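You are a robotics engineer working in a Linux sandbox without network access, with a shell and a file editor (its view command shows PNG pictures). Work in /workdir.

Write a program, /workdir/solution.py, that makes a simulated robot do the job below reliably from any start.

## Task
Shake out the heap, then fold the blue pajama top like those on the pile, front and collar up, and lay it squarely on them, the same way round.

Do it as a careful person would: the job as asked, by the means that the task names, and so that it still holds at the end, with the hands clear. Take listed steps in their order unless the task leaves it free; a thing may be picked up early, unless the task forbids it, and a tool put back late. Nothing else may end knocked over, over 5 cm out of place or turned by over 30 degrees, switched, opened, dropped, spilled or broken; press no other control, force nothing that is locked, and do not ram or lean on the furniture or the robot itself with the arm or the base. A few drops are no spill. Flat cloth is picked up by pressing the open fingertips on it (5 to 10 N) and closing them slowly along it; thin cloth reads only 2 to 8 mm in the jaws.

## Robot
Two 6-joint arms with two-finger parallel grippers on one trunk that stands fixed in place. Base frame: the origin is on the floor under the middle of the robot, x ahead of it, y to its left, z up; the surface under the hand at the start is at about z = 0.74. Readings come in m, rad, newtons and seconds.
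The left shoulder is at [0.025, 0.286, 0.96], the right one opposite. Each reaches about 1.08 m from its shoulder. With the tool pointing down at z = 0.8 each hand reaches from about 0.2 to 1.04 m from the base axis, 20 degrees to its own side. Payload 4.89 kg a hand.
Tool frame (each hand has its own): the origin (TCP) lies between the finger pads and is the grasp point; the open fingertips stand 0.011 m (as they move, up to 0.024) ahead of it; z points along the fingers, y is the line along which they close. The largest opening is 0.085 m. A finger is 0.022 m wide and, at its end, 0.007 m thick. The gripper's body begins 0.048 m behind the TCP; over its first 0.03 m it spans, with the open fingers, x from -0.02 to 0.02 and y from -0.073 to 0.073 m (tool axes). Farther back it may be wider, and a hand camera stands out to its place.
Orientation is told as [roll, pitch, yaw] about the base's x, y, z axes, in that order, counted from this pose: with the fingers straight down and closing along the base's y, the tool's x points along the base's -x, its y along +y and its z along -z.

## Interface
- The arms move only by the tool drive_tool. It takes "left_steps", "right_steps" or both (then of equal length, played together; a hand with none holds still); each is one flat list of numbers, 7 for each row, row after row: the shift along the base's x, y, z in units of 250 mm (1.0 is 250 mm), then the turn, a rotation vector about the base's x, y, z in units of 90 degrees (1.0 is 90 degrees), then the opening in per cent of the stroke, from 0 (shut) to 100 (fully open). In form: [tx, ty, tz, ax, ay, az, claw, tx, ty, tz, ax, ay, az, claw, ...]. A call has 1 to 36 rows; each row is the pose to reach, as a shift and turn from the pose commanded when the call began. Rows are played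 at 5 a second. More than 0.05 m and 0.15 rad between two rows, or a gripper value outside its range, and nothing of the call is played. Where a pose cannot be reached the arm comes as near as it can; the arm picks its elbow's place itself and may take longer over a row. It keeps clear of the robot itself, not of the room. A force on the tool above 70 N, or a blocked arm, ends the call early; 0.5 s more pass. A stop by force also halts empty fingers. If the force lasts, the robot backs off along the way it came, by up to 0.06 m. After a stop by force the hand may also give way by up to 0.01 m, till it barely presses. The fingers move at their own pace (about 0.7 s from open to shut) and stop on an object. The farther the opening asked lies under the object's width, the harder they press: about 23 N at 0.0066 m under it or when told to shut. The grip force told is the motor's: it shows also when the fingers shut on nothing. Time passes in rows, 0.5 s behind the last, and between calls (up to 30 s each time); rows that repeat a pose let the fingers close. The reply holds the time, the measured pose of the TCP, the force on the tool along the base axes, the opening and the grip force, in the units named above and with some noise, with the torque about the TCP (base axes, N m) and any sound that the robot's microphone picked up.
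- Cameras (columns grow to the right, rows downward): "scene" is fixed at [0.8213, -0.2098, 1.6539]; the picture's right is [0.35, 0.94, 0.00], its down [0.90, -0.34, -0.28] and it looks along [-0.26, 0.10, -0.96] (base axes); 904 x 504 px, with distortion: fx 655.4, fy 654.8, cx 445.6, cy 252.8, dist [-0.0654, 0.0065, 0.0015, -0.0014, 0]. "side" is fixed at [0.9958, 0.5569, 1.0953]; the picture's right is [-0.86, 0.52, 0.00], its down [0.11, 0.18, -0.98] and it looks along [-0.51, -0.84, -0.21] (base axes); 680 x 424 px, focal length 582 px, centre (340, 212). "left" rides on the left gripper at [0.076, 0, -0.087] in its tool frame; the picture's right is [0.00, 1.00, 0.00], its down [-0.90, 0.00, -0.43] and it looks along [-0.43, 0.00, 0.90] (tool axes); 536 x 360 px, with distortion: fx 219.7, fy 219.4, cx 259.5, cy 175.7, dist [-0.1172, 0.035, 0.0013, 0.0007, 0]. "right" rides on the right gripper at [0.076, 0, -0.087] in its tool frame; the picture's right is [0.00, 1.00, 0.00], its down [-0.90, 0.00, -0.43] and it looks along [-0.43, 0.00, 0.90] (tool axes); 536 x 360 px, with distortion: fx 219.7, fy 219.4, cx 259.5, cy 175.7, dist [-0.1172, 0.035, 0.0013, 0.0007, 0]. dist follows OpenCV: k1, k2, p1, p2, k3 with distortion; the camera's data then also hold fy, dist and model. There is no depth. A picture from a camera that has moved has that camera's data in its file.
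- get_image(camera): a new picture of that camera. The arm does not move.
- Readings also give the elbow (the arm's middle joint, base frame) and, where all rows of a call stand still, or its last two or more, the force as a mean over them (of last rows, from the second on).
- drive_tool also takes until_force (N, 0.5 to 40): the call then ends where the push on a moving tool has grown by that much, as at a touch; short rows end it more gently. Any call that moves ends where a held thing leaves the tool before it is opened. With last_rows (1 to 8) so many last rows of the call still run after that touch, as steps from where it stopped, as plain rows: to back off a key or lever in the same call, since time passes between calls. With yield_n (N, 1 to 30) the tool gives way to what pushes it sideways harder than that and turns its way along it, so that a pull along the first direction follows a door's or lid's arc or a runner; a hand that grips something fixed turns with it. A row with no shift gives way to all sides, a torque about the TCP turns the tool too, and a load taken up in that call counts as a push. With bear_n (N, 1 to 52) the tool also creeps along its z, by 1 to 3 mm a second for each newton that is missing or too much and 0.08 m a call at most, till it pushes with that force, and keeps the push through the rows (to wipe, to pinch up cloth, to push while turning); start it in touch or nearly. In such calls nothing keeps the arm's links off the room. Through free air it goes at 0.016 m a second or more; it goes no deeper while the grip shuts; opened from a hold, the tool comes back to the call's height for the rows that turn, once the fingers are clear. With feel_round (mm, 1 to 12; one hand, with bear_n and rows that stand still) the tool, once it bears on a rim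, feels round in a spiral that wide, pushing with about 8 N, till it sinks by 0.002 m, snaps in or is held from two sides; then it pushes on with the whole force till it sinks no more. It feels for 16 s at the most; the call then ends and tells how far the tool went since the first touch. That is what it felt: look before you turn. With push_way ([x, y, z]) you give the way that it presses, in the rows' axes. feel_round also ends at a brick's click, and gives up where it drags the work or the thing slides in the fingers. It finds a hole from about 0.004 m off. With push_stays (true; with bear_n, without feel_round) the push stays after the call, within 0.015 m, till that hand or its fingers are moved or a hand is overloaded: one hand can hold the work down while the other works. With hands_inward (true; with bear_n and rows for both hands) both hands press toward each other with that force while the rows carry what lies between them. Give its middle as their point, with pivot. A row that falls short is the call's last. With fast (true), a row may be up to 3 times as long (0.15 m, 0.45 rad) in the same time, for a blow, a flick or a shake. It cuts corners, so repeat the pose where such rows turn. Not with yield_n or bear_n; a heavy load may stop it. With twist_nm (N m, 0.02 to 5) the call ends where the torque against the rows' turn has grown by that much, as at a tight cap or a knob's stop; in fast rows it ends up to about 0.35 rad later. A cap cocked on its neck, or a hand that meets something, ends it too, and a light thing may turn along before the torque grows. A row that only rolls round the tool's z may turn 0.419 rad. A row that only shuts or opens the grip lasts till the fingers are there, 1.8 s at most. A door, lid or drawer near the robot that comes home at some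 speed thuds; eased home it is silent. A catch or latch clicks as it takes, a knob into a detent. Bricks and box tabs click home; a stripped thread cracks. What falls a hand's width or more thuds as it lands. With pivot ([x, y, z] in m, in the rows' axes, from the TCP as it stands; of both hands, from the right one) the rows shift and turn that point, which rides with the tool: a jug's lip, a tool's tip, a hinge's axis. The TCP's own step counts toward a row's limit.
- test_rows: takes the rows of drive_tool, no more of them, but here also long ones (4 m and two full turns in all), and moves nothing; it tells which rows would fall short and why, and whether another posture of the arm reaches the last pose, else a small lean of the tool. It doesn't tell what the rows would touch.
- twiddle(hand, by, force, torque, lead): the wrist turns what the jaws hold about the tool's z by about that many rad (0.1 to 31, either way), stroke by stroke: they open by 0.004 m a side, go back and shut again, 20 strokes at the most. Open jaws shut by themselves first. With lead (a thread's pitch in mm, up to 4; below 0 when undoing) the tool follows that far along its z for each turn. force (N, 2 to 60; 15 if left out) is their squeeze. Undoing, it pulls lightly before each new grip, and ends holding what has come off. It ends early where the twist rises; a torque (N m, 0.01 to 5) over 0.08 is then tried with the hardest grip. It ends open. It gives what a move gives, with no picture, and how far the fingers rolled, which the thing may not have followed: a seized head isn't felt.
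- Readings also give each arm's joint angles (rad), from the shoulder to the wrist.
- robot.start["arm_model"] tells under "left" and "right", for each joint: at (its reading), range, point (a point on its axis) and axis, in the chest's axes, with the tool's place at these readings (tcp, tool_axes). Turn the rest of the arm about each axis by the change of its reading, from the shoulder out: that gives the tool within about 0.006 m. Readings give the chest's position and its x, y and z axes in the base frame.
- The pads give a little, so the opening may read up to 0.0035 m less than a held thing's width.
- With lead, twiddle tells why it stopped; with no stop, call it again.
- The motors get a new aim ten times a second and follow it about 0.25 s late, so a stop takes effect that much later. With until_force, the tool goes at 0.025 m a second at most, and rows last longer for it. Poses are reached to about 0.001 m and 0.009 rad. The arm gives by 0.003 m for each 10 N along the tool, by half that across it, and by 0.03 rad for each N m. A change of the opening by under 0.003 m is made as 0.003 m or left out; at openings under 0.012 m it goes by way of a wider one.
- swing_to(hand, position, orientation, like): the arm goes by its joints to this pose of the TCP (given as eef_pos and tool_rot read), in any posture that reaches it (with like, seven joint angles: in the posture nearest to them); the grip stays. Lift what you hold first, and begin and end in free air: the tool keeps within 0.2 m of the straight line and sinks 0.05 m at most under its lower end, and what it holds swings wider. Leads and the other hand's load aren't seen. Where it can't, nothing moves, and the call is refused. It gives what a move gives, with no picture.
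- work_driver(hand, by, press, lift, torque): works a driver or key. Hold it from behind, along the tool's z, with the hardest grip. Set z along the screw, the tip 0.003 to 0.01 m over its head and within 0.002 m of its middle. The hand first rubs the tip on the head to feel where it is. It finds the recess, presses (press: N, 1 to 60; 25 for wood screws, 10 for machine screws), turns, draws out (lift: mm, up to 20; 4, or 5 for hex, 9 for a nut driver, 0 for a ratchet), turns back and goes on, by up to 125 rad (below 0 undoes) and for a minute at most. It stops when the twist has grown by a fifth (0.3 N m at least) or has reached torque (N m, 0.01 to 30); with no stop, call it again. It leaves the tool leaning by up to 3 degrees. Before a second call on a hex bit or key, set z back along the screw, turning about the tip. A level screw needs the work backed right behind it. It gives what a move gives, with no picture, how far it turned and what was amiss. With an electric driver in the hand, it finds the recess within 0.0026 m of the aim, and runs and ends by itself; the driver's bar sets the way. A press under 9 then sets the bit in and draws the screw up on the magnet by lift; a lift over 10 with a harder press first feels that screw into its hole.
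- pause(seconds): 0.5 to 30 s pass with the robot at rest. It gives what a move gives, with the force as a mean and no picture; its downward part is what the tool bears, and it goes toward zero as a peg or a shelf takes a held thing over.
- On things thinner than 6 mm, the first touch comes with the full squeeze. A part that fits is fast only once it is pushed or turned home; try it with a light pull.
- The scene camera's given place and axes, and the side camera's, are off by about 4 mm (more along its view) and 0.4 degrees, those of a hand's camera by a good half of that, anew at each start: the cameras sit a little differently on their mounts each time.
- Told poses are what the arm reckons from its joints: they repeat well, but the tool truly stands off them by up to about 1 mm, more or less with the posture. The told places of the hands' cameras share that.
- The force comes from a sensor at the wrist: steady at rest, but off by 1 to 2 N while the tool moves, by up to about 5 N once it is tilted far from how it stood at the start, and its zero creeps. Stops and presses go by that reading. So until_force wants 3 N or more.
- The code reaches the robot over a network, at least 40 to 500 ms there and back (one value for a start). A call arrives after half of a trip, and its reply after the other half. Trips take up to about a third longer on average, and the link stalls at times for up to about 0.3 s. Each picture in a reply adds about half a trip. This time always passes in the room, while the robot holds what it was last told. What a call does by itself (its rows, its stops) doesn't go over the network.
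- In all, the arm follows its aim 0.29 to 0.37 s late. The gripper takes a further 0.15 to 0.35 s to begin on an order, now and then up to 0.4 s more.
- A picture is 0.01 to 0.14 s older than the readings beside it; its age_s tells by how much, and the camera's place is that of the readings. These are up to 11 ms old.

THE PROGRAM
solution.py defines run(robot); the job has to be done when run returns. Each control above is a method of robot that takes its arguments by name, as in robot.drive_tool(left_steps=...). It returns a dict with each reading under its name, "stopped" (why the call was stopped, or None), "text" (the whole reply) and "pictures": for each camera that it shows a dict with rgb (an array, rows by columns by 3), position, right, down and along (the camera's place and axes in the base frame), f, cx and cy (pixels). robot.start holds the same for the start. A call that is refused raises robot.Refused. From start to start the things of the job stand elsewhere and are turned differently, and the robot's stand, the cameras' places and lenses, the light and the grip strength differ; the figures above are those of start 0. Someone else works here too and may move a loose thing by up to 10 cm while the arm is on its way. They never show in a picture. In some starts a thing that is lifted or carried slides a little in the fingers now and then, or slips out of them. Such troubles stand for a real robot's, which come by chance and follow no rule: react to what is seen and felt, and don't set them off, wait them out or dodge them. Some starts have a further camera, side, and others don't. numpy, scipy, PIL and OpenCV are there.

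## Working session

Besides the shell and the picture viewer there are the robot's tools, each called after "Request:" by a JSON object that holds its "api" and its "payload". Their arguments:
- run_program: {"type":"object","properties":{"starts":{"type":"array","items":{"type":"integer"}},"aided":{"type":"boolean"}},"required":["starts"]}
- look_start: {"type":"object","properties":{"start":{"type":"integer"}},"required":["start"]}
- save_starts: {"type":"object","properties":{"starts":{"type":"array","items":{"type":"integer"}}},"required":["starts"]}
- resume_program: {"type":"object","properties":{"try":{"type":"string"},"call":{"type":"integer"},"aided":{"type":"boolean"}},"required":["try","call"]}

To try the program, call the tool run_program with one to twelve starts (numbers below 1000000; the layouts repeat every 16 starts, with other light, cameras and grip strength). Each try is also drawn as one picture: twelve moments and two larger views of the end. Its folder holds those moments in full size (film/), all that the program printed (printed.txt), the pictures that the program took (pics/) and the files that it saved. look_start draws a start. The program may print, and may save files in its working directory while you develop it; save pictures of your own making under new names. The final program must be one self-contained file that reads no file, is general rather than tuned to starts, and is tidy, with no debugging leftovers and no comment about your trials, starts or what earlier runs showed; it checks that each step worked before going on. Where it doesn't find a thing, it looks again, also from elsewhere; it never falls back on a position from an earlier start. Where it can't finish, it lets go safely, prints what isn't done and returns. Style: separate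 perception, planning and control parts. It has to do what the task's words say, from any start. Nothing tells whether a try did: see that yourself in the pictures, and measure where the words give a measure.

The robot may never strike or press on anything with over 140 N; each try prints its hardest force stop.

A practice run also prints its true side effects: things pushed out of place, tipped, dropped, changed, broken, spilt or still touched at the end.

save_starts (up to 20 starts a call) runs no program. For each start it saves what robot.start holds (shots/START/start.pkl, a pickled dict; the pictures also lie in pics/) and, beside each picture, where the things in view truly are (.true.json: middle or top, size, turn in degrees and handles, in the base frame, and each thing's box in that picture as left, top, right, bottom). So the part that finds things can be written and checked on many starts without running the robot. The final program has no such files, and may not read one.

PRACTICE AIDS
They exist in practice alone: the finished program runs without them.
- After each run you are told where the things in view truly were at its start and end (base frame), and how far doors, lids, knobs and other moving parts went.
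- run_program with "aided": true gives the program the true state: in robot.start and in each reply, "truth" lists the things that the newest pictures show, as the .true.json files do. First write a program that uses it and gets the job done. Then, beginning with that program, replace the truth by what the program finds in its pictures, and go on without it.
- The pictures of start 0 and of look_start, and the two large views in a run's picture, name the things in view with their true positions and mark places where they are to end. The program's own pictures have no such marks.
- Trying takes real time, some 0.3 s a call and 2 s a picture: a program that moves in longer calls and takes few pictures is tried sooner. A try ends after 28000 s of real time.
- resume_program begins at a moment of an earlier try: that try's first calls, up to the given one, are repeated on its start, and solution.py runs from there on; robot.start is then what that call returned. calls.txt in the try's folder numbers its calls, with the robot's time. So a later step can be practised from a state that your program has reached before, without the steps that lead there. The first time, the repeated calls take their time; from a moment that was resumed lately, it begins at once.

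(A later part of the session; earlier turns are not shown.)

```bash
cd /workdir; cat new/c_measure.py new/d_plan.py
```

```text
def extents(values, places, stations):
    """The least and the greatest of the values at each station, or nan where there are none."""
    found = [values[np.abs(places - station) < GRID_STEP] for station in stations]
    return np.array([(v.min(), v.max()) if len(v) else (np.nan, np.nan) for v in found]).T


Collar = namedtuple("Collar", "along across skew misfit")
COLLAR_SPAN = np.arange(-0.08, 0.081, 0.004)
COLLAR_PROFILE = np.interp(np.abs(COLLAR_SPAN), [0.0, 0.03, 0.053, 0.08], [-0.013, -0.011, 0.0, -0.013])


def find_collar(along, across):
    """The middle of the neck's notch in the far end of an outline."""
    stations = np.arange(-40, 41) * 0.004
    far_end = np.nan_to_num(extents(along, across, stations)[1], nan=-1.0)
    collars = []
    for i in range(len(stations) - len(COLLAR_SPAN) + 1):
        rest = far_end[i:i + len(COLLAR_SPAN)] - COLLAR_PROFILE
        skew, level = np.polyfit(COLLAR_SPAN, rest, 1)
        misfit = np.std(rest - skew * COLLAR_SPAN) + (level < along.max() - 0.03)
        collars.append(Collar(level, stations[i] - COLLAR_SPAN[0], skew, misfit))
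    return min(collars, key=lambda c: c.misfit + 0.006 * abs(c.skew))


class Upright:
    """The top measured as lying with its collar away from the robot, from the middle of its hem."""

    def __init__(self, view, frame):
        self.view, self.frame = view, frame
        self.along, self.across = frame.local(view.points)
        self.collar = find_collar(self.along, self.across)
        self.length = self.collar.along
        self.motif = None if view.motif_centre is None else frame.local(view.motif_centre)

    def sides(self, start, end):
        """Stations between two distances from the hem, and the right and left edge at each."""
        stations = np.arange(start, max(end, start + 0.05), 0.01)
        return (stations, *np.nan_to_num(extents(self.across, self.along, stations)))

    def recentred(self, across, slope):
        hem = np.median(np.nan_to_num(extents(self.along, self.across, COLLAR_SPAN[::4] + across)[0]))
        origin = self.frame.point(hem, across + slope * hem)
        return Upright(self.view, Frame(origin, self.frame.heading + np.arctan(slope)))

    @classmethod
    def through_collar(cls, view):
        """Measured along the line from the middle of the lower body to the middle of the collar."""
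        top = cls(view, Frame([view.points[:, 0].min(), view.points[:, 1].mean()], 0.0))
        for _ in range(3):
            stations, right, left = top.sides(0.04, 0.2)
            middle = np.median(right + left) / 2
            slope = np.clip((top.collar.across - middle) / max(top.length - stations.mean(), 0.1), -0.2, 0.2)
            top = top.recentred(middle - slope * stations.mean(), slope)
        return top

    def between_sides(self):
        """Measured along the line halfway between its sides."""
        stations, right, left = self.sides(0.06, self.length - 0.06)
        slope, across = np.polyfit(stations, (right + left) / 2, 1)
        return self.recentred(across, slope)

    def is_evident(self):
        collar = self.collar
        return (collar.misfit < 0.005 and abs(collar.skew) < 0.25 and abs(collar.across) < 0.025
                and 0.41 < self.length < 0.5)

    def lie(self):
        outline = outline_corners(self.view.cloth)
        marks = [self.frame.point(along * (self.length / 0.465), across)
                 for along, across in LANDMARKS[:4] + [0.23, 0]]
        return Lie(1.0, [corner_near(outline, mark, 0.11) for mark in marks], self.motif is not None)


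Box = namedtuple("Box", "frame length width")


def find_box(mask):
    """The rectangle round the largest patch of a mask, headed away from the robot, or None."""
    points = points_of(largest_patch(mask))
    if len(points) * GRID_STEP**2 < 0.02:
        return None
    centre, (length, width), degrees = cv2.minAreaRect(np.float32(points))
    quarters = round(degrees / 90)
    if quarters % 2:
        length, width = width, length
    return Box(Frame(centre, np.radians(degrees - 90 * quarters)), length, width)


def collar_is_at_far_end(view, box):
    """Whether no other side of a folded top shows clearly more seams than its far end."""
    level = np.log(view.image.sum(-1) + 20)
    seams = np.abs(cv2.GaussianBlur(level, (0, 0), 1.2) - cv2.GaussianBlur(level, (0, 0), 3))
    amounts = []
    for quarter, half in enumerate([box.length / 2, box.width / 2] * 2):
        frame = Frame(box.frame.origin, box.frame.heading + quarter * np.pi / 2)
        cells = np.array([cell_of(frame.point(half - inset, across))
                          for inset in np.arange(0.03, 0.06, GRID_STEP) for across in COLLAR_SPAN / 2])
        amounts.append(seams[cells[:, 0], cells[:, 1]].mean())
    log('  seams', np.array(amounts) * 100)  #D
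    return max(amounts) < 1.5 * amounts[0]


def outside_box(box, points):
    """How far points lie outside a box; below zero inside it."""
    along, across = np.abs(box.frame.local(points))
    return np.maximum(along - box.length / 2, across - box.width / 2)


def flat_faults(top, lenience):
    """What keeps the top from being folded as it lies; lenience runs from 0 to 1."""
    if not top.is_evident():
        return ["it is not spread with the collar away from the robot"]
    if top.motif is None:
        return ["its back is up"]
    _, right, left = top.sides(0.05, top.length - 0.07)
    log('  flat', top.frame.origin, top.frame.heading, 'collar', np.array(top.collar) * [1, 1, 1, 100], 'motif', top.motif, top.view.motif_area * 1e4, 'half', -right.max(), left.min())  #D
    faults = {
        "it lies out of place": abs(top.frame.heading) > 0.2 or abs(top.frame.origin[1]) > 0.07,
        "it is not open enough": top.view.area < 0.146 - 0.012 * lenience,
        "it is rucked up": top.length < 0.445 - 0.02 * lenience,
        "a side is tucked in": min(-right.max(), left.min()) < 0.13 - 0.015 * lenience,
        "its chest is creased": top.view.motif_area < 0.003 - 0.0003 * lenience,
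        "it is askew": max(abs(top.motif[1]) / 0.02, abs(top.collar.skew) / 0.12) > 1 + 0.4 * lenience,
    }
    return [fault for fault, found in faults.items() if found]


def strip_faults(strip, pile):
    """What is amiss with the top after its sides were folded under."""
    _, right, left = strip.sides(0.01, strip.length - 0.04)
    widths = (left - right)[3:-2]
    log('  strip', strip.frame.origin, strip.frame.heading, 'collar', np.array(strip.collar) * [1, 1, 1, 100], 'motif', strip.view.motif_area * 1e4, '\n   R', np.int32(right * 1000), '\n   L', np.int32(left * 1000))  #D
    faults = {
        "the collar is not in the middle": not strip.is_evident(),
        "the chest is creased": strip.view.motif_area < 0.0026,
        "a side sticks out": max(-right.min(), left.max()) > pile.width / 2 + 0.025,
        "it is too narrow": widths.min() < pile.width - 0.045,
    }
    return [fault for fault, found in faults.items() if found]


def packet_faults(view, pile):
    """What is amiss with the folded top as it lies on the pile."""
    if view.area < 0.02:
        return ["it is not on the pile"]
    along, across = pile.frame.local(view.points)
    collar = find_collar(along, across)
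    right, left = np.nan_to_num(extents(across, along, COLLAR_SPAN))
    near = np.nan_to_num(extents(along, across, COLLAR_SPAN)[0])
    edges = np.array([collar.along, -np.median(near), np.median(left), -np.median(right)])
    outermost = np.array([along.max(), -along.min(), across.max(), -across.min()])
    beyond = edges - np.repeat([pile.length, pile.width], 2) / 2 - EDGE_ROUNDING
    log('  packet beyond', beyond, 'sticks', outermost - edges, 'collar', np.array(collar) * [1, 1, 1, 100], 'motif', view.motif_area * 1e4, 'fill', view.area / edges[:2].sum() / edges[2:].sum())  #D
    faults = {
        "its edges miss the pile's": np.abs(beyond).max() > 0.021,
        "its size is not the pile's": np.abs(beyond.reshape(2, 2).sum(1)).max() > 0.023,
        "something sticks out": (outermost - edges).max() > 0.015,
        "it is not square": view.area < 0.87 * edges[:2].sum() * edges[2:].sum(),
        "the collar is not in the middle": collar.misfit > 0.005 or abs(collar.across) > 0.03,
        "the front is not smooth": view.motif_area < 0.0027,
    }
    return [fault for fault, found in faults.items() if found]


# ======================================================================================
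# Planning
# ======================================================================================

# Where a hand is to be; None leaves that part as it is. The opening is in metres.
Aim = namedtuple("Aim", "position rotation opening", defaults=(None, None, None))
# Aims by hand, and the longest step of a row on the way there. With no aims it is a short halt.
Waypoint = namedtuple("Waypoint", "aims step", defaults=(0.11,))
HALT = Waypoint({})
# A pinch; inward is the heading from there into the cloth.
Grip = namedtuple("Grip", "point yaw tilt opening inward cost", defaults=(0.0, 0.0))
# Two pinches, and how the top is then spread and laid down. A hand moving toward the robot
# leaves the rest of the top beyond the held edge; moving away, it leaves it on the near side.
Lay = namedtuple("Lay", "name grips depth widest toward end_x")

SHOULDER = {hand: np.array([0.06, 0.42 * SIDE[hand], 0.96]) for hand in HANDS}
REACH = 0.795
DOWN = np.array([0.0, 0.0, -1.0])
# The outermost points of the gripper's body and of its camera, in the tool's frame.
HAND_BULK = ([[x, y, -0.048] for x in (-0.02, 0.02) for y in (-0.073, 0.073)]
             + [[0.095, y, -0.075] for y in (-0.02, 0.02)])


def bearing(hand, point):
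    return angle_of(np.asarray(point)[:2] - SHOULDER[hand][:2])


def easy_yaw(hand, point):
    return bearing(hand, point) + 0.2 * SIDE[hand]


def stretch(hand, position, axis):
    """How far upper arm and forearm must span for the fingers to point along an axis there."""
    wrist = position - 0.242 * axis - SHOULDER[hand]
    radius = np.sqrt(max(wrist[0]**2 + wrist[1]**2 - 0.134**2, 1e-6))
    plane = direction(angle_of(wrist) + SIDE[hand] * np.arctan2(0.134, radius))
    return distance([radius, wrist[2]], 0.1 * unit([-axis[2], axis[:2] @ plane]))


def tipped(angle, toward):
    """The turn that swings downward fingers by an angle toward a heading."""
    return Rotation.from_rotvec(angle * np.array([np.sin(toward), -np.cos(toward), 0]))


def facing(yaw, tilt=0.0):
    return tipped(tilt, yaw) * Rotation.from_euler("z", yaw)


def leaned(hand, position, rotation, least=0.0, most=1.5, reach=REACH):
    """A rotation tipped away from the shoulder just enough to reach a position."""
    for angle in np.arange(least, most, 0.05):
        result = tipped(angle, bearing(hand, position)) * rotation
        if stretch(hand, position, result.apply(DOWN)) < reach:
            break
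    return result


def aim_at(hand, point, z, rotation, opening=None, least=0.0):
    position = np.r_[point, z]
    return Aim(position, leaned(hand, position, rotation, least), opening)


def tips_over(point, z, rotation, opening):
    """The TCP's place that puts the fingertips over a point and the hand's lowest part at z."""
    ahead = np.sqrt(0.0571**2 - (opening / 2 - 0.005)**2) - 0.032
    axes = rotation.as_matrix() * [-1, 1, -1]
    tips = [[x, y * (opening / 2 + 0.007), ahead] for x in (-0.011, 0.011) for y in (-1, 1)]
    return np.r_[point - ahead * axes[:2, 2], z - min(np.array(tips + HAND_BULK) @ axes[2])]


def viewpoint(x, y, z=1.17):
    return Aim(np.array([x, y, z]), facing(0.0, 0.15), OPEN)


def can_pinch(hand, point, yaw, tilt):
    axis = np.r_[np.sin(tilt) * direction(yaw), -np.cos(tilt)]
    return all(stretch(hand, np.r_[point, TABLE_Z + dz] - 0.023 * axis, axis) < REACH for dz in (0, 0.07))


def plan_grip(hand, point, closing, inward, opening, slack):
    """The pinch within reach that closes most nearly along a line, or None."""
    easy = easy_yaw(hand, point)
    options = []
    for miss in np.arange(-slack, slack + 0.01, 0.15):
        for quarter in (-np.pi / 2, np.pi / 2):
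            twist = wrap(angle_of(closing) + quarter + miss - easy)
            if abs(twist) < 2.3:
                options += [(1.5 * abs(miss) + abs(tilt) + 0.1 * abs(twist), easy + twist, tilt)
                            for tilt in np.arange(-0.65, 0.66, 0.05)]
    return next((Grip(point, yaw, tilt, opening, angle_of(inward), cost)
                 for cost, yaw, tilt in sorted(options) if can_pinch(hand, point, yaw, tilt)), None)


def tip_grip(hand, tip):
    return plan_grip(hand, tip.point + 0.018 * tip.inward, left_of(tip.inward), tip.inward, 0.035, 1.5)


def hem_grip(hand, corner, other):
    """One finger beside the hem's corner and one on the hem, so that the corner stays flat."""
    inward = unit(other.point - corner.point)
    upward = left_of(inward) * np.sign(left_of(inward) @ (corner.inward + other.inward))
    return plan_grip(hand, corner.point + 0.018 * inward + 0.012 * upward, inward, inward, 0.04, 0.9)


def arms_keep_clear(points):
    """Whether the farther hand's arm passes the nearer hand with room to spare."""
    near, far = sorted(HANDS, key=lambda hand: points[hand][0])
    y_of_arm = SHOULDER[far][1] + np.tan(bearing(far, points[far])) * (points[near][0] - SHOULDER[far][0])
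    return distance(*points.values()) > 0.22 and SIDE[far] * (y_of_arm - points[near][1]) > 0.065


def pinch_path(grips, z):
    """Down on the cloth, then shut while the fingertips stay at that height."""
    path = []
    for above, share in [(0.07, 1), (0.015, 1), (0.003, 1), (0, 1), (0, 0.66), (0, 0.33), (0, 0)]:
        aims = {}
        for hand, grip in grips.items():
            rotation, opening = facing(grip.yaw, grip.tilt), grip.opening * share
            aims[hand] = Aim(tips_over(grip.point, z - 0.0015 + above, rotation, opening), rotation, opening)
        path.append(Waypoint(aims))
    return path


def release_path(opening, hands=HANDS):
    return [Waypoint({hand: Aim(opening=opening) for hand in hands}), HALT]


def shake_path(still, jerked, times):
    return [Waypoint(jerked, 0.145), HALT, Waypoint(still, 0.145), HALT] * times


class Workplace:
    """The free stretch of table straight ahead of the robot, and the motions that open the top there."""

    def __init__(self, edge, pile):
        self.edge, self.pile = edge, pile

    def viewpoints(self):
        return {hand: viewpoint(self.edge + 0.09, 0.13 * SIDE[hand]) for hand in HANDS}

    def aside(self, hand):
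        return viewpoint(self.edge + 0.03, 0.45 * SIDE[hand], 1.1)

    def admits(self, tip):
        return (tip is not None and tip.point[0] + 0.012 * tip.inward[0] > self.edge - 0.005
                and outside_box(self.pile, tip.point) > 0.035)

    def first_grip(self, view, variant):
        """A hand, and its pinch on one of the tips that stand out farthest."""
        centre = view.points.mean(0)
        options = [(distance(tip.point, centre) - 0.03 * grip.cost, hand, grip)
                   for tip in sharp_tips(outline_corners(view.cloth)) if self.admits(tip)
                   for hand in HANDS for grip in [tip_grip(hand, tip)] if grip]
        options = sorted(options, key=lambda option: -option[0])[:4]
        return options[variant % len(options)][1:] if options else None

    def trail_path(self, hand, start, yaw, end_height):
        """One hand lifts the top clear, shakes it, and trails it out toward its own side."""
        x, side, rotation = self.edge + 0.19, SIDE[hand], facing(np.clip(yaw, -0.8, 0.8))
        high = aim_at(hand, [x, -0.12 * side], 1.36, rotation, least=0.8)
        return [Waypoint({hand: Aim(start + [0, 0, 0.1]), OTHER[hand]: self.aside(OTHER[hand])}),
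                Waypoint({hand: high}),
                *shake_path({hand: high}, {hand: Aim(high.position - [0, 0, 0.14])}, 2),
                Waypoint({hand: aim_at(hand, [x, 0.33 * side], TABLE_Z + end_height, rotation),
                          OTHER[hand]: viewpoint(self.edge + 0.07, -0.2 * side, 1.1)}, 0.08)]

    def trailing_tip(self, view, holder, swerve):
        """The end of the trail; with a swerve, its nearer or farther corner."""
        point = view.points[np.argmax(view.points @ [swerve, -SIDE[holder]])]
        around = view.points[np.linalg.norm(view.points - point, axis=1) < 0.05]
        return Corner(point, unit(around.mean(0) - point), 0.0)

    def lay(self, name, grips, toward=True):
        depth, widest, end_x = {
            "hem": (0.46, 0.33, max(self.edge + 0.005, 0.55)),
            "side": (0.42, 0.45, self.edge + 0.04 if toward else min(self.edge + 0.4, 0.945)),
            "sleeves": (0.37, 0.52, self.edge + 0.43),
            "tips": (0.41, 0.53, self.edge + 0.04),
        }[name]
        return Lay(name, grips, depth, widest, toward, end_x)

    def grips_on(self, left, right, on_hem=False):
        if not (self.admits(left) and self.admits(right)):
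            return None
        if not arms_keep_clear({"left": left.point, "right": right.point}):
            return None
        grips = {hand: hem_grip(hand, corner, other) if on_hem else tip_grip(hand, corner)
                 for hand, corner, other in [("left", left, right), ("right", right, left)]}
        return grips if all(grips.values()) else None

    def lay_by_corners(self, lie, use_hem):
        """The lay that leads soonest to the top lying front up with its hem toward the robot."""
        corners = lie.corners if lie.front_up else lie.corners[::-1]
        # Name, corners of the left and the right hand, toward or away, and the lays still to follow.
        choices = [("hem", 3, 0, True, 0.0), ("sleeves", 2, 1, False, 1.0), ("sleeves", 1, 2, False, 2.2),
                   ("side", 0, 1, True, 1.3), ("side", 2, 3, True, 1.3),
                   ("side", 1, 0, False, 1.5), ("side", 3, 2, False, 1.5)]
        least_span = {"hem": 0.26, "sleeves": 0.3, "side": 0.25}
        options = []
        for name, i, j, toward, cost in choices[0 if use_hem else 1:]:
            grips = self.grips_on(corners[i], corners[j], name == "hem")
            if grips and distance(corners[i].point, corners[j].point) > least_span[name]:
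                options.append((cost + 0.2 * sum(g.cost for g in grips.values()), self.lay(name, grips, toward)))
        return min(options, key=lambda option: option[0])[1] if options else None

    def lay_by_tips(self, view):
        """A lay by two tips that lie far apart, one of them well away from the robot."""
        tips = sharp_tips(outline_corners(view.cloth))
        pairs = sorted(((a, b) for a in tips for b in tips if a is not b),
                       key=lambda p: -distance(p[0].point, p[1].point) - 0.7 * abs(p[0].point[0] - p[1].point[0]))
        grips = next(filter(None, (self.grips_on(*pair) for pair in pairs[:10])), None)
        return grips and self.lay("tips", grips)


class Spreader:
    """The paths of two hands that hold the top up between them, shake it and lay it out."""

    def __init__(self, lay, edge):
        self.lay, self.edge = lay, edge
        self.height = TABLE_Z + lay.depth + 0.05
        self.centre = np.array([edge + 0.24, 0.0])
        self.yaws = {hand: np.clip(grip.yaw + wrap(-SIDE[hand] * np.pi / 2 - grip.inward), -1.9, 1.9)
                     for hand, grip in lay.grips.items()}

    def aims(self, centre, z, span, turn=0.0):
        aims = {}
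        for hand in HANDS:
            point = centre + SIDE[hand] * span / 2 * left_of(direction(turn))
            easy = easy_yaw(hand, point)
            aims[hand] = aim_at(hand, point, z, facing(np.clip(self.yaws[hand] + turn, easy - 2.5, easy + 2.5)))
        return aims

    def lift_path(self, positions, span):
        left, right = (positions[hand][:2] for hand in HANDS)
        turn, start = wrap(angle_of(left - right) - np.pi / 2), (left + right) / 2
        path = [Waypoint({hand: Aim(positions[hand] + [0, 0, 0.05]) for hand in HANDS})]
        for share in np.linspace(0, 1, int(abs(turn) / 0.5) + 2)[1:]:
            z = TABLE_Z + 0.08 + (self.height - TABLE_Z - 0.08) * share**0.5
            path.append(Waypoint(self.aims(start + (self.centre - start) * share, z,
                                           min(span, distance(left, right)), turn * (1 - share))))
        return path + [Waypoint(self.aims(self.centre, self.height, span))]

    def tauten_path(self):
        return [Waypoint(self.aims(self.centre, self.height, self.lay.widest), 0.03)]

    def lay_path(self, span):
        lay = self.lay
        jerked = self.aims(self.centre + [0.03, 0], self.height + 0.12, span)
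        still = {hand: Aim(aim.position, jerked[hand].rotation)
                 for hand, aim in self.aims(self.centre, self.height, span).items()}
        path = [Waypoint(still), *shake_path(still, jerked, 1 if lay.name == "hem" else 2)]
        rest = TABLE_Z + (0.002 if lay.name == "hem" else 0.012)
        down = {hand: Aim(tips_over(aim.position[:2], rest, aim.rotation, 0.04), aim.rotation)
                for hand, aim in self.aims([lay.end_x, 0], TABLE_Z + 0.02, span).items()}
        if lay.toward:
            far = min(1.02, self.edge + lay.depth + 0.14)
            path += [Waypoint(self.aims([far, 0], self.height - 0.02, span), 0.09),
                     Waypoint(self.aims([lay.end_x + 0.05, 0], TABLE_Z + 0.07, span), 0.065),
                     Waypoint(down, 0.035)]
        else:
            path += [Waypoint(self.aims([self.edge - 0.035, 0], self.height, span), 0.07), HALT,
                     Waypoint(down, 0.065)]
        return path + release_path(0.045)


def plan_side_fold(top, side, fold):
    """Pinches on the fold line at hem and shoulder, and the path that lays the flap under the body.

    The hands draw the fold line up and inward until the flap hangs free, then bring it back out
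    over the flap.
    """
    frame, outward = top.frame, side * top.across
    far, near = HANDS[::side]
    (hem,), (shoulder,) = extents(top.along, outward, [fold])
    along = {far: shoulder - 0.028, near: hem + 0.026}
    flap = {far: np.clip(outward.max() - fold + 0.01, 0.075, 0.14),
            near: np.clip(outward[top.along < 0.18].max() - fold + 0.012, 0.06, 0.09)}
    grips = {}
    for hand in HANDS:
        point = frame.point(along[hand], side * fold)
        tilts = [t for t in np.arange(0, 0.66, 0.05) if can_pinch(hand, point, frame.heading, t)]
        if not tilts:
            raise Mishap("the shoulder is out of reach")
        grips[hand] = Grip(point, frame.heading, tilts[0], 0.036)
    path = []
    # Outward and up in metres, the same in flap widths, the share of the roll, and the pull apart.
    for out, up, flaps_out, flaps_up, roll, pull in [
            (0, 0.03, 0, 0, 0, 0.003), (0, 0.02, -0.3, 0.6, 0, 0.006), *[(-0.02, 0.025, -1, 1, 0.5, 0.006)] * 5,
            (0, 0, -0.85, 0.85, 0.7, 0.006), (-0.025, 0.015, 0, 0, 1, 0.004), (-0.008, 0.004, 0, 0, 1, 0)]:
        aims = {}
        for hand, grip in grips.items():
            point = frame.point(along[hand] + (pull if hand == far else -pull),
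                                side * (fold + out + flaps_out * flap[hand]))
            z = TABLE_Z + up + flaps_up * flap[hand]
            rotation = (tipped(roll * (0.6 if hand == far else 0.35), angle_of(-side * frame.across))
                        * facing(grip.yaw, grip.tilt))
            rotation = leaned(hand, tips_over(point, z, rotation, 0.02), rotation)
            aims[hand] = Aim(tips_over(point, z, rotation, 0.0 if up > 0.01 else 0.02), rotation)
        path.append(Waypoint(aims, 0.04))
    away = {hand: Aim(aim.position + np.r_[0.015 * side * frame.across, 0.05]) for hand, aim in aims.items()}
    return grips, path + [HALT, *release_path(0.024), Waypoint(away)]


def plan_halving(strip, pile, pile_top):
    """Pinches at the strip's middle, and the path that hangs it in half and lays it on the pile.

    The hanging ends meet the pile's far edge first and the hands come down toward the robot, which
    leaves the collar half on top.
    """
    half = pile.length + 2 * EDGE_ROUNDING
    middle = strip.length - half
    _, right, left = strip.sides(middle - 0.02, middle + 0.03)
    across = {"left": np.median(left) - 0.022, "right": np.median(right) + 0.022}
    grips = {hand: Grip(strip.frame.point(middle, across[hand]), strip.frame.heading - SIDE[hand] * np.pi / 2,
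                        0.15, 0.08) for hand in HANDS}

    def at(frame, along, z, pitch, step):
        aims = {}
        for hand, grip in grips.items():
            rotation = tipped(pitch, frame.heading) * facing(frame.heading - SIDE[hand] * np.pi / 2, grip.tilt)
            aims[hand] = aim_at(hand, frame.point(along, across[hand] + 0.005 * SIDE[hand]), z, rotation)
        return Waypoint(aims, step)

    near = 0.018 - half / 2
    return grips, [
        at(strip.frame, middle, TABLE_Z + 0.12, 0.0, 0.04),
        at(strip.frame, middle, pile_top + half + 0.04, 0.0, 0.05), HALT,
        at(pile.frame, half / 2 + 0.025, pile_top + half + 0.015, 0.6, 0.045), *[HALT] * 6,
        at(pile.frame, near + 0.04, pile_top + 0.055, 0.9, 0.03),
        at(pile.frame, near, pile_top + 0.033, 1.1, 0.02), HALT, HALT,
        *release_path(0.03),
        at(pile.frame, near - 0.045, pile_top + 0.045, 1.1, 0.02),
        at(pile.frame, near - 0.05, pile_top + 0.14, 0.5, 0.11)]


# Quarter turns from the pile's heading to the way it is pushed, how far, and how much it turns.
Push = namedtuple("Push", "quarters travel turn")
TIGHTEST_ARC = 0.3


def plan_push(pile, goal, tolerance):
    """The next push toward a goal, or None when the pile is there.

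    The pile turns while it goes sideways. It is pushed outward before that and drawn in after it,
    which keeps it away from the table's edge.
    """
    frame = pile.frame
    shift = goal.origin - frame.origin
    most = abs(shift @ left_of(direction((frame.heading + goal.heading) / 2))) / TIGHTEST_ARC
    turn = np.clip(goal.heading - frame.heading, -most, most)
    chord = left_of(direction(frame.heading + turn / 2))
    ahead, sideways = np.linalg.solve(np.column_stack([frame.along, chord]), shift)
    if ahead > tolerance:
        return Push(0, ahead, 0.0)
    sideways = np.linalg.solve(np.column_stack([direction(frame.heading + turn), chord]), shift)[1]
    if abs(sideways) > tolerance:
        return Push(np.sign(sideways), abs(sideways), turn)
    return Push(2, -ahead, 0.0) if ahead < -tolerance else None


def push_paths(pile, push):
    """The way to the pile's side, the way down there, and the push with the open fingers."""
    half = (pile.width if push.quarters % 2 else pile.length) / 2 + EDGE_ROUNDING + 0.013
    start = pile.frame.heading + push.quarters * np.pi / 2
    from_beyond = push.quarters == 2
    low = 0.01 if from_beyond else 0.004

    def at(share, back, above, step=0.11):
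        way = start + push.turn * share
        centre = pile.frame.origin + push.travel * share * direction((start + way) / 2)
        point = centre - (half + back) * direction(way)
        rotation = facing(pile.frame.heading) if from_beyond else facing(way, 0.1)
        rotation = leaned("right", tips_over(point, TABLE_Z + above, rotation, OPEN), rotation)
        return Waypoint({"right": Aim(tips_over(point, TABLE_Z + above, rotation, OPEN), rotation, OPEN)}, step)

    shares = np.linspace(0, 1, int(push.travel / 0.025) + 2)
    return ([at(0, 0.028, 0.14), at(0, 0.028, 0.06)],
            [at(0, 0.028, low, 0.02)],
            [at(0, 0.014, low), *[at(share, 0, low) for share in shares], HALT, at(1, 0.02, low)])


def station_beside(strip, pile, edge):
    """Where both hands reach the pile, just right of the strip."""
    y = min(-0.245, strip.view.points[:, 1].min() - 0.145)
    x = pile.frame.origin[0] - np.tan(pile.frame.heading / 2) * (y - pile.frame.origin[1])
    return Frame([min(max(x, edge + 0.17), 0.72 + 0.6 * (y + 0.245)), y], 0.0)
```

```bash
cd /workdir; cat new/e_control.py; cat my/build.sh my/lg.py my/vs.py my/raw.py
```

```text
# ======================================================================================
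# Control
# ======================================================================================


class Arms:
    """Plays waypoints on the two arms and keeps track of what they were last told."""

    def __init__(self, robot):
        self.robot, self.reading = robot, robot.start
        self.aims = {hand: self.measured(hand, min(self.gap(hand), OPEN)) for hand in HANDS}
        self.calls = 0  #D
        self.truth = None  #D

    def measured(self, hand, opening):
        return Aim(np.array(self.reading[hand + "_eef_pos"], float),
                   Rotation.from_euler("xyz", self.reading[hand + "_tool_rot"]), opening)

    def position(self, hand):
        return self.aims[hand].position

    def gap(self, hand):
        return self.reading[hand + "_finger_gap"]

    def holds(self, hand):
        return self.aims[hand].opening == 0 and self.gap(hand) > 0.0012

    def rows(self, path, most_turn):
        """For each hand that moves, its aim in every row."""
        now = {hand: self.aims[hand] for hand in HANDS if any(hand in waypoint.aims for waypoint in path)}
        rows = {hand: [] for hand in now}
        for waypoint in path:
            goals = {hand: Aim(*(old if new is None else new for old, new in zip(aim, waypoint.aims.get(hand, aim))))
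                     for hand, aim in now.items()}
            turns = {hand: (goals[hand].rotation * aim.rotation.inv()).as_rotvec() for hand, aim in now.items()}
            count = 1 + int(max(max(distance(goals[hand].position, aim.position) / waypoint.step,
                                    np.linalg.norm(turns[hand]) / most_turn) for hand, aim in now.items()))
            for hand, aim in now.items():
                for share in np.arange(1, count) / count:
                    position = aim.position + share * (goals[hand].position - aim.position)
                    rotation = Rotation.from_rotvec(share * turns[hand]) * aim.rotation
                    rows[hand].append(Aim(position, leaned(hand, position, rotation, most=0.16, reach=0.808),
                                          aim.opening + share * (goals[hand].opening - aim.opening)))
                rows[hand].append(goals[hand])
            now = goals
        return rows

    def steps(self, hand, rows):
        start = self.aims[hand]
        return [float(value) for row in rows for value in (
            *(row.position - start.position) / 0.25,
            *(row.rotation * start.rotation.inv()).as_rotvec() / (np.pi / 2),
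            np.clip(row.opening / OPEN * 100, 0, 100))]

    def play(self, rows, **options):
        """Returns why the rows were not played to their end, or None."""
        for first in range(0, max(map(len, rows.values())), 36):
            part = {hand: aims[first:first + 36] for hand, aims in rows.items()}
            try:
                self.reading = self.robot.drive_tool(
                    **{hand + "_steps": self.steps(hand, aims) for hand, aims in part.items()}, **options)
            except self.robot.Refused as refusal:
                log('  REFUSED', refusal)  #D
                return str(refusal)
            self.calls += 1  #D
            short = any(distance(aims[-1].position, self.reading[hand + "_eef_pos"]) > 0.02
                        for hand, aims in part.items())
            if short or self.reading["stopped"]:
                log('  stop', self.reading['stopped'] or self.reading['text'][:400].replace('\n', ' / '), *[(h, np.round(a[-1].position, 3).tolist(), self.reading[h + '_eef_pos']) for h, a in part.items()])  #D
                for hand in part:
                    shut = self.reading[hand + "_finger_force"] > 5 and self.gap(hand) < 0.02
                    self.aims[hand] = self.measured(hand, 0.0 if shut else min(self.gap(hand), OPEN))
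                return self.reading["stopped"] or "an arm fell short"
            self.aims.update({hand: aims[-1] for hand, aims in part.items()})
        return None

    def move(self, path):
        trouble = self.play(self.rows(path, 0.29), fast=True)
        if trouble:
            raise Mishap(trouble)

    def feel(self, path, force):
        """Moves slowly until the force grows by so much, and tells whether it did."""
        trouble = self.play(self.rows(path, 0.07), until_force=force)
        if trouble and "as much as was asked" not in trouble:
            raise Mishap(trouble)
        return bool(trouble)

    def pinch(self, grips, z=TABLE_Z, before=()):
        log('  pinch', *[(h, np.round(np.r_[g.point, g.yaw, g.tilt], 3).tolist()) for h, g in grips.items()])  #D
        self.move([*before, *pinch_path(grips, z)])
        self.show('pinched')  #D
        if not all(self.holds(hand) for hand in grips):
            raise Mishap("a pinch came up empty")

    def go_free(self, aims):
        """Takes empty hands up from the table and to their aims; singly, if they hinder each other."""
        for attempt in range(4):
            for hands in [list(aims)] if attempt < 2 else [[hand] for hand in aims]:
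                rise = {hand: Aim(np.r_[self.position(hand)[:2], max(self.position(hand)[2], TABLE_Z + 0.14)])
                        for hand in hands}
                path = [Waypoint(rise), Waypoint({hand: aims[hand] for hand in hands})]
                if self.play(self.rows(path, 0.29), fast=True) and attempt >= 2:
                    self.swing(hands[0], aims[hands[0]])
            errors = {hand: distance(aim.position, self.reading[hand + "_eef_pos"]) for hand, aim in aims.items()}
            if max(errors.values()) < 0.02:
                for hand, error in errors.items():
                    if error > 0.0015:
                        log('  drift', hand, error)  #D
                        self.aims[hand] = self.measured(hand, aims[hand].opening)
                return
        raise Unfinished("an arm is blocked")

    def swing(self, hand, aim):
        if self.position(hand)[2] < TABLE_Z + 0.12:
            return
        try:
            self.reading = self.robot.swing_to(
                hand=hand, position=aim.position.tolist(), orientation=aim.rotation.as_euler("xyz").tolist(),
                like=list(self.robot.start[hand + "_joint angles"]))
        except self.robot.Refused:
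            return
        self.calls += 1  #D
        self.aims[hand] = self.measured(hand, self.aims[hand].opening)

    def pictures(self, hands):
        self.calls += len(hands)  #D
        replies = [self.robot.get_image(camera=hand) for hand in hands]  #D
        self.truth = {t['name']: t for r in replies for t in r.get('truth') or []}  #D
        return [reply["pictures"][hand] for reply, hand in zip(replies, hands)]  #D
        return [self.robot.get_image(camera=hand)["pictures"][hand] for hand in hands]
#D
    def show(self, tag):  #D
        L = self.reading  #D
        log(' ', tag, '#%d t=%.0f' % (self.calls, L['time']), *['%s p%s F%s gap %.4f|' % (h[0], L[h + '_eef_pos'], L[h + '_wrist_force'], self.gap(h)) for h in HANDS])  #D


class Job:
    """The steps of the job, each checked in a new picture before the next."""

    def __init__(self, robot):
        self.arms = Arms(robot)
        self.fitter = ShapeFitter()
        self.place = None
        self.pile_top = TABLE_Z + 0.04
        self.pile_home = None
        self.pile_is_away = False
        self.hangs = 0
        self.undone = [NOT_FOLDED]
        self.count = 0  #D

    def dump(self, tag, view, marks=(), centre=None):  #D
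        self.count += 1  #D
        T = self.arms.truth or {}  #D
        t = T.get('blue pajama top')  #D
        log('v%02d' % self.count, tag, '#%d t=%.0f cpu %.0f' % (self.arms.calls, self.arms.reading['time'], time.process_time()), 'area', view.area, t and (t['own_corners'], t['neck'], t['lies_open'], t['top_z']) or '', *([(n[7:11], v['centre'], v['yaw']) for n, v in T.items() if 'folded' in n] if centre is not None else []))  #D
        im = np.clip(view.image, 0, 255).astype(np.uint8)  #D
        for p in getattr(view, 'polys', ()): cv2.polylines(im, [cell_of(p)[:, ::-1].astype(np.int32)], True, (0, 255, 0), 1)  #D
        for p, s in (list(zip(t['own_corners'] + [t['neck']], 'HHSSN')) if t and centre is None else []) + list(marks):  #D
            c = cell_of(p[:2]); cv2.circle(im, (int(c[1]), int(c[0])), 2, (255, 0, 0), -1); cv2.putText(im, s, (int(c[1]) + 3, int(c[0])), 0, 0.4, (255, 255, 0), 1)  #D
        c = cell_of([0.8, -0.03] if centre is None else centre)  #D
        cv2.imwrite('v%02d_%s.png' % (self.count, tag), cv2.getRectSubPix(im, (420, 340), (float(c[1]), float(c[0])))[:, :, ::-1])  #D
#D
    # ---- Looking ----

    def look(self, aims, z=TABLE_Z + 0.005):
        self.arms.go_free(aims)
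        return TopView(self.arms.pictures(list(aims)), z)

    def search(self, found, what, first=None):
        """Looks from one pair of places after another until a view shows what is sought."""
        places = [{"left": viewpoint(x, left, z), "right": viewpoint(x, right, z)}
                  for x, left, right, z in [(0.58, 0.25, -0.35, 1.17), (0.68, 0.0, -0.55, 1.22),
                                            (0.55, 0.45, -0.1, 1.25)]]
        for aims in ([first] if first else []) + places:
            view = self.look(aims)
            if found(view):
                return view
        raise Unfinished(what + " was not found")

    def survey(self):
        return self.search(lambda view: view.area > 0.012, "the blue top", self.place.viewpoints())

    def look_down_on(self, point, z):
        return self.look({"right": aim_at("right", point - [0.08, 0], 1.06, facing(0.0), OPEN)}, z)

    def find_pile(self, expected, loaded=False):
        """Measures the pile from straight above; with the top on it, by the top."""
        def box_in(view):
            return find_box(view.cloth if loaded else view.pink)

        for _ in range(4):
            view = self.look_down_on(expected, self.pile_top + (0.012 if loaded else -EDGE_ROUNDING))
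            box = box_in(view) or box_in(self.search(box_in, "the pile"))
            if distance(box.frame.origin, expected) < 0.06:
                self.dump('pile', view, centre=box.frame.origin)  #D
                log('  box', box.frame.origin, box.frame.heading, box.length, box.width)  #D
                return box, view
            expected = box.frame.origin
        raise Unfinished("the pile was not found")

    def locate_pile(self, expected, loaded=False):
        self.place.pile = self.place.pile._replace(frame=self.find_pile(expected, loaded)[0].frame)

    def get_bearings(self):
        """Finds the heap, the table's edge and the pile, and feels how high the pile is."""
        view = self.search(lambda v: v.area > 0.012 and find_box(v.pink) and find_table_edge(v),
                           "the heap, the pile or the table's edge")
        self.dump('start', view)  #D
        edge, centre = find_table_edge(view), find_box(view.pink).frame.origin
        self.arms.go_free({"right": Aim(np.r_[centre, TABLE_Z + 0.11], facing(0.0), OPEN)})
        if self.arms.feel([Waypoint({"right": Aim(np.r_[centre, TABLE_Z + 0.025])}, 0.02)], 4):
            self.pile_top = self.arms.position("right")[2] - 0.01
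        log('edge', edge, 'pile top', self.pile_top)  #D
        pile, view = self.find_pile(centre)
        if not collar_is_at_far_end(view, pile):
            raise Unfinished("the pile's collars do not point away from the robot")
        self.place = Workplace(edge, pile)

    # ---- Sliding the pile ----

    def slide_pile(self, goal, tolerance, loaded=False):
        for _ in range(7):
            pile = self.place.pile
            push = plan_push(pile, goal, tolerance)
            if push is None:
                return
            log('push', *push, 'goal', goal.origin, goal.heading)  #D
            if not self.pile_is_away:
                self.pile_home, self.pile_is_away = pile.frame, True
            approach, descent, stroke = push_paths(pile, push)
            expected = pile.frame.origin
            try:
                self.arms.move([Waypoint({"left": self.place.aside("left"), **approach[0].aims}), *approach[1:]])
                if self.arms.feel(descent, 6):
                    raise Mishap("the fingers came down on something")
                expected = expected + push.travel * direction(
                    pile.frame.heading + push.quarters * np.pi / 2 + push.turn / 2)
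                self.arms.move(stroke)
            except Mishap as mishap:
                print("Pushing the pile was cut short:", mishap)
            self.locate_pile(expected, loaded)
        raise Mishap("the pile does not slide where it should")

    def make_room(self):
        """Slides the pile out of the workplace if it stands in it."""
        pile = self.place.pile
        leftmost = max(pile.frame.point(end * pile.length / 2, pile.width / 2)[1] for end in (-1, 1))
        if leftmost > -0.31:
            self.slide_pile(Frame(pile.frame.point(0, -0.35 - leftmost), pile.frame.heading), 0.03)

    def return_pile(self, loaded):
        if self.pile_is_away:
            self.slide_pile(self.pile_home, 0.02, loaded)
            self.pile_is_away = False

    # ---- Shaking out ----

    def let_go(self):
        """Lowers whatever is still held onto the workplace and opens both hands."""
        holders = [hand for hand in HANDS if self.arms.holds(hand) and self.arms.position(hand)[2] > TABLE_Z + 0.1]
        try:
            if holders:
                free = {hand: self.place.aside(hand) for hand in HANDS if hand not in holders}
                points = {hand: [self.place.edge + 0.22, 0.08 + 0.12 * SIDE[hand]] for hand in holders}
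                yaws = {hand: np.clip(self.arms.aims[hand].rotation.as_euler("xyz")[2], -1.6, 1.6)
                        for hand in holders}
                self.arms.move([Waypoint(free), *[
                    Waypoint({hand: aim_at(hand, points[hand], TABLE_Z + above, facing(yaws[hand]))
                              for hand in holders}) for above in (0.42, 0.08)]])
        except Mishap as mishap:
            print("Lowering the top was cut short:", mishap)
        self.arms.play(self.arms.rows(release_path(0.05), 0.29), fast=True)

    def hang_from_corners(self, view):
        """Hangs the top from its lowest point in turn, until the hands hold two opposite corners."""
        arms, place = self.arms, self.place
        choice = place.first_grip(view, self.hangs)
        self.hangs += 1
        if choice is None:
            raise Unfinished("no part of the top can be pinched")
        hand, grip = choice
        arms.pinch({hand: grip}, before=[Waypoint({OTHER[hand]: place.aside(OTHER[hand])})])
        for turn in range(5):
            other = OTHER[hand]
            arms.move([*release_path(0.045, [other]),
                       *place.trail_path(hand, arms.position(hand), grip.yaw, 0.18 if turn else 0.12)])
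            view = TopView(arms.pictures([other]), TABLE_Z + 0.005)
            if view.area < 0.01 or not arms.holds(hand):
                raise Mishap("the top slipped out of the hand")
            chord = distance(arms.position(hand), np.r_[place.trailing_tip(view, hand, 0).point, TABLE_Z + 0.02])
            opposite = chord > (0.445 if turn else 0.47) or turn == 4
            tip = place.trailing_tip(view, hand, 0 if opposite or not turn else 0.9 * (-1)**(turn + self.hangs))
            held, grip = grip, tip_grip(other, tip)
            self.dump('trail', view, [(tip.point, 'x')])  #D
            log('  chord', chord)  #D
            if grip is None or not place.admits(tip):
                raise Mishap("the end of the top is out of reach")
            arms.pinch({other: grip})
            if opposite:
                held = held._replace(yaw=np.clip(held.yaw, -0.8, 0.8), inward=-SIDE[hand] * np.pi / 2)
                self.spread(place.lay("tips", {hand: held, other: grip}), chord - 0.03)
                return
            hand = other

    def spread(self, lay, span):
        """With both hands holding: lifts the top, draws it taut, shakes it and lays it out."""
        arms, spreader = self.arms, Spreader(lay, self.place.edge)
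        arms.move(spreader.lift_path({hand: arms.position(hand) for hand in HANDS}, span))
        arms.feel(spreader.tauten_path(), 3)
        arms.show('taut')  #D
        if not all(arms.holds(hand) for hand in HANDS):
            raise Mishap("the top slipped out of a hand")
        arms.move(spreader.lay_path(arms.position("left")[1] - arms.position("right")[1] - 0.014))

    def choose_lay(self, view, top, history):
        """The next lay, given the names of those since the last hang; None to hang the top again."""
        if view.area < 0.06 or len(history) > 6:
            return None
        lie = top.lie() if history[-1:] == ["hem"] and top.is_evident() else self.fitter.fit(view)
        log('  lie', lie.match, lie.front_up, [c and np.round(c.point, 2).tolist() for c in lie.corners])  #D
        hem = lie.corners[::3]
        clean_hem = all(hem) and distance(hem[0].point, hem[1].point) > 0.3
        use_hem = history[-1:] != ["hem"] or (clean_hem and history[-2:] != ["hem", "hem"])
        lay = self.place.lay_by_corners(lie, use_hem) if lie.match > 0.88 else None
        if lay is None and "tips" not in history:
            lay = self.place.lay_by_tips(view)
        return lay

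    def shake_out(self):
        """Works the top until it lies flat, front up, with its hem toward the robot."""
        history, hem_lays = None, 0
        while self.arms.reading["time"] < TIME_ALLOWED:
            view = self.survey()
            top = Upright.through_collar(view)
            faults = flat_faults(top, min(hem_lays / 4, 1))
            if not faults:
                self.dump('flat', view)  #D
                return top
            try:
                if self.lies_on_pile(view):
                    self.take_off_pile(view)
                    continue
                lay = None if history is None else self.choose_lay(view, top, history)
                self.dump('open', view, [(g.point, h[0]) for h, g in lay.grips.items()] if lay else [])  #D
                log('  ->', (lay.name, lay.toward) if lay else 'hang', faults)  #D
                if lay is None:
                    self.make_room()
                    history = []
                    self.hang_from_corners(view)
                else:
                    history.append(lay.name)
                    hem_lays += lay.name == "hem"
                    self.arms.pinch(lay.grips)
                    self.spread(lay, min(distance(*(g.point for g in lay.grips.values())) - 0.03, 0.42))
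            except Mishap as mishap:
                log('  MISHAP', mishap)  #D
                print("Shaking out was cut short:", mishap)
                self.let_go()
        raise Unfinished("it did not come to lie flat in many attempts")

    def lies_on_pile(self, view):
        return (outside_box(self.place.pile, view.points) < -0.03).sum() * GRID_STEP**2 > 0.003

    def take_off_pile(self, view):
        """Lifts the top off the pile and puts it down in the workplace."""
        pile = self.place.pile
        points = TopView(view.pictures, self.pile_top + 0.01).points
        point = points[np.argmin(outside_box(pile, points))]
        grip = plan_grip("right", point, pile.frame.across, pile.frame.along, 0.05, 1.5)
        if grip is None:
            raise Unfinished("the top lies out of reach on the pile")
        self.arms.pinch({"right": grip}, self.pile_top + 0.004, [Waypoint({"left": self.place.aside("left")})])
        self.arms.move([Waypoint({"right": aim_at("right", point, self.pile_top + 0.45, facing(grip.yaw))}, 0.07)])
        self.let_go()
        self.locate_pile(pile.frame.origin)

    # ---- Folding ----

    def fold_sides(self, top):
        """Folds each side under, and again if it still sticks out."""
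        fold = self.place.pile.width / 2 - 0.012
        for side in (1, -1):
            for _ in range(3):
                grips, path = plan_side_fold(top, side, fold)
                self.arms.pinch(grips)
                self.arms.move(path)
                top = Upright(self.survey(), top.frame)
                self.dump('side', top.view, [(g.point, h[0]) for h, g in grips.items()])  #D
                log('  edge', np.int32(top.sides(0.01, top.length - 0.04)[2 if side > 0 else 1] * 1000), 'collar', np.array(top.collar))  #D
                if not top.is_evident():
                    raise Mishap("the top came out of shape")
                if (side * top.across).max() < fold + 0.036:
                    break
        return top

    def check_strip(self, top):
        strip = top.between_sides()
        faults = strip_faults(strip, self.place.pile)
        if faults:
            raise Mishap(", ".join(faults))
        return strip

    def lay_on_pile(self, strip):
        """Halves the strip and lays it on the pile; returns what is amiss with the result."""
        self.locate_pile(self.place.pile.frame.origin)
        self.slide_pile(station_beside(strip, self.place.pile, self.place.edge), 0.025)
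        view = self.survey()
        self.dump('strip', view)  #D
        strip, pile = self.check_strip(Upright.through_collar(view)), self.place.pile
        grips, path = plan_halving(strip, pile, self.pile_top)
        self.arms.pinch(grips)
        self.arms.move(path)
        self.arms.go_free({"left": self.place.aside("left")})
        view = self.look_down_on(pile.frame.origin, self.pile_top + 0.012)
        self.dump('laid', view, centre=pile.frame.origin)  #D
        return packet_faults(view, pile)

    def do(self):
        self.get_bearings()
        while True:
            try:
                strip = self.check_strip(self.fold_sides(self.shake_out()))
                self.undone = self.lay_on_pile(strip)
                log('RESULT', self.undone)  #D
                if not self.undone or self.arms.reading["time"] > TIME_ALLOWED - TIME_FOR_A_FOLD:
                    return
                print("The top will be folded again:", ", ".join(self.undone))
                self.undone = [NOT_FOLDED]
            except Mishap as mishap:
                log('  MISHAP', mishap)  #D
                print("Folding was cut short:", mishap)
                self.let_go()

    def tidy_up(self):
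        """Leaves the pile where it stood, and the hands empty and clear."""
        if self.place is None:
            return
        if any(self.arms.holds(hand) for hand in HANDS):
            self.let_go()
        if self.pile_is_away:
            view = self.look_down_on(self.place.pile.frame.origin, self.pile_top + 0.012)
            self.return_pile(self.lies_on_pile(view))
        self.arms.go_free({hand: self.place.aside(hand) for hand in HANDS})


def run(robot):
    job = Job(robot)
    for stage in (job.do, job.tidy_up):
        try:
            stage()
        except (Mishap, Unfinished) as trouble:
            job.undone.append(str(trouble))
    if job.pile_is_away:
        job.undone.append("the pile is not back in its place")
    log('END', job.undone, job.arms.reading['time'])  #D
    print("Not done: " + "; ".join(job.undone) if job.undone else "The top lies folded on the pile.")
#!/bin/bash
# build.sh [final]
cd /workdir/new
if [ "$1" = final ]; then cat a_head.py b_see.py c_measure.py d_plan.py e_control.py | grep -v '#D$' > ../solution.py
else cat a_head.py b_see.py c_measure.py d_plan.py e_control.py $2 > ../solution.py; fi
python3 -m py_compile ../solution.py && wc -l ../solution.py
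import sys,re
for s in sys.argv[2].split(','):
    print('==',s);line=''
    for l in open(f'/workdir/runs/{sys.argv[1]}_start{s}/log.txt'):
        l=l.rstrip()
        if 'as much as was asked' in l: continue
        if re.match(r'v\d+ (open|flat)',l): print(line);line=re.sub(r' cpu.*|#\d+ ','',l)
        elif l.startswith('  chord'): line+=' c'+l[8:]
        elif l.startswith('  lie'): line+=' | lie '+' '.join(l.split()[1:3])+' '+''.join('-' if x=='None' else 'x' for x in re.findall(r'None|\[[-0-9., ]+\]',l.split(None,3)[3]))
        elif l.startswith('  ->'): line+=l.replace("'it is not spread with the collar away from the robot'",'')
        elif re.match(r'  MISHAP|  stop|END|RESULT|  REFUSED',l): line+=' !'+l[:140]
        elif l.startswith('  taut'): line+=' span %.2f'%(lambda m:float(m[0].split(',')[1])-float(m[1].split(',')[1]))(re.findall(r' p\[(.*?)\]',l))
    print(line)
import sys,glob,os
from util import *
# vs.py runprefix starts(comma) [pattern] [scale] [cols]
pat=sys.argv[3] if len(sys.argv)>3 else 'v*'; sc=float(sys.argv[4]) if len(sys.argv)>4 else 0.6
rows=[]
for s in sys.argv[2].split(','):
    ims=[]
    for f in sorted(sum([glob.glob(f'/workdir/runs/{sys.argv[1]}_start{s}/{p}.png') for p in pat.split(',')],[])):
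        im=cv2.imread(f)[:,:,::-1]
        if im.shape[1]==950: im=im[60:400,290:730]
        im=cv2.resize(im,None,fx=sc,fy=sc,interpolation=cv2.INTER_AREA if sc<1 else cv2.INTER_CUBIC)
        cv2.putText(im,s+' '+os.path.basename(f)[1:-4],(2,12),0,0.45,(255,255,255),1);ims.append(im)
    if ims: rows.append(ims)
if len(sys.argv)>5: out=tile(sum(rows,[]),int(sys.argv[5]))
else:
    n=max(map(len,rows)); out=tile(sum([r+[r[0]*0]*(n-len(r)) for r in rows],[]),n)
save('/workdir/my/m0.png',out);print(out.shape)
import sys,glob
from util import *
# raw.py run pattern[,pattern] width cols [crop x0,y0,x1,y1 as fractions]
ims=[];W=int(sys.argv[3])
for r in sys.argv[1].split(','):
  for f in sorted(sum([glob.glob(f'/workdir/runs/{r}/pics/{p}.png') for p in sys.argv[2].split(',')],[])):
    im=cv2.imread(f)[:,:,::-1]
    if len(sys.argv)>5:
        c=[float(x) for x in sys.argv[5].split(',')];h,w=im.shape[:2];im=im[int(c[1]*h):int(c[3]*h),int(c[0]*w):int(c[2]*w)]
    im=cv2.resize(im,(W,int(W*im.shape[0]/im.shape[1])),interpolation=cv2.INTER_AREA if W<im.shape[1] else cv2.INTER_CUBIC)
    cv2.putText(im,r[4:]+' '+f.split('/')[-1][:-4],(5,16),0,0.5,(255,0,0),1);ims.append(im)
save('/workdir/my/m0.png',tile(ims,int(sys.argv[4])))
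```

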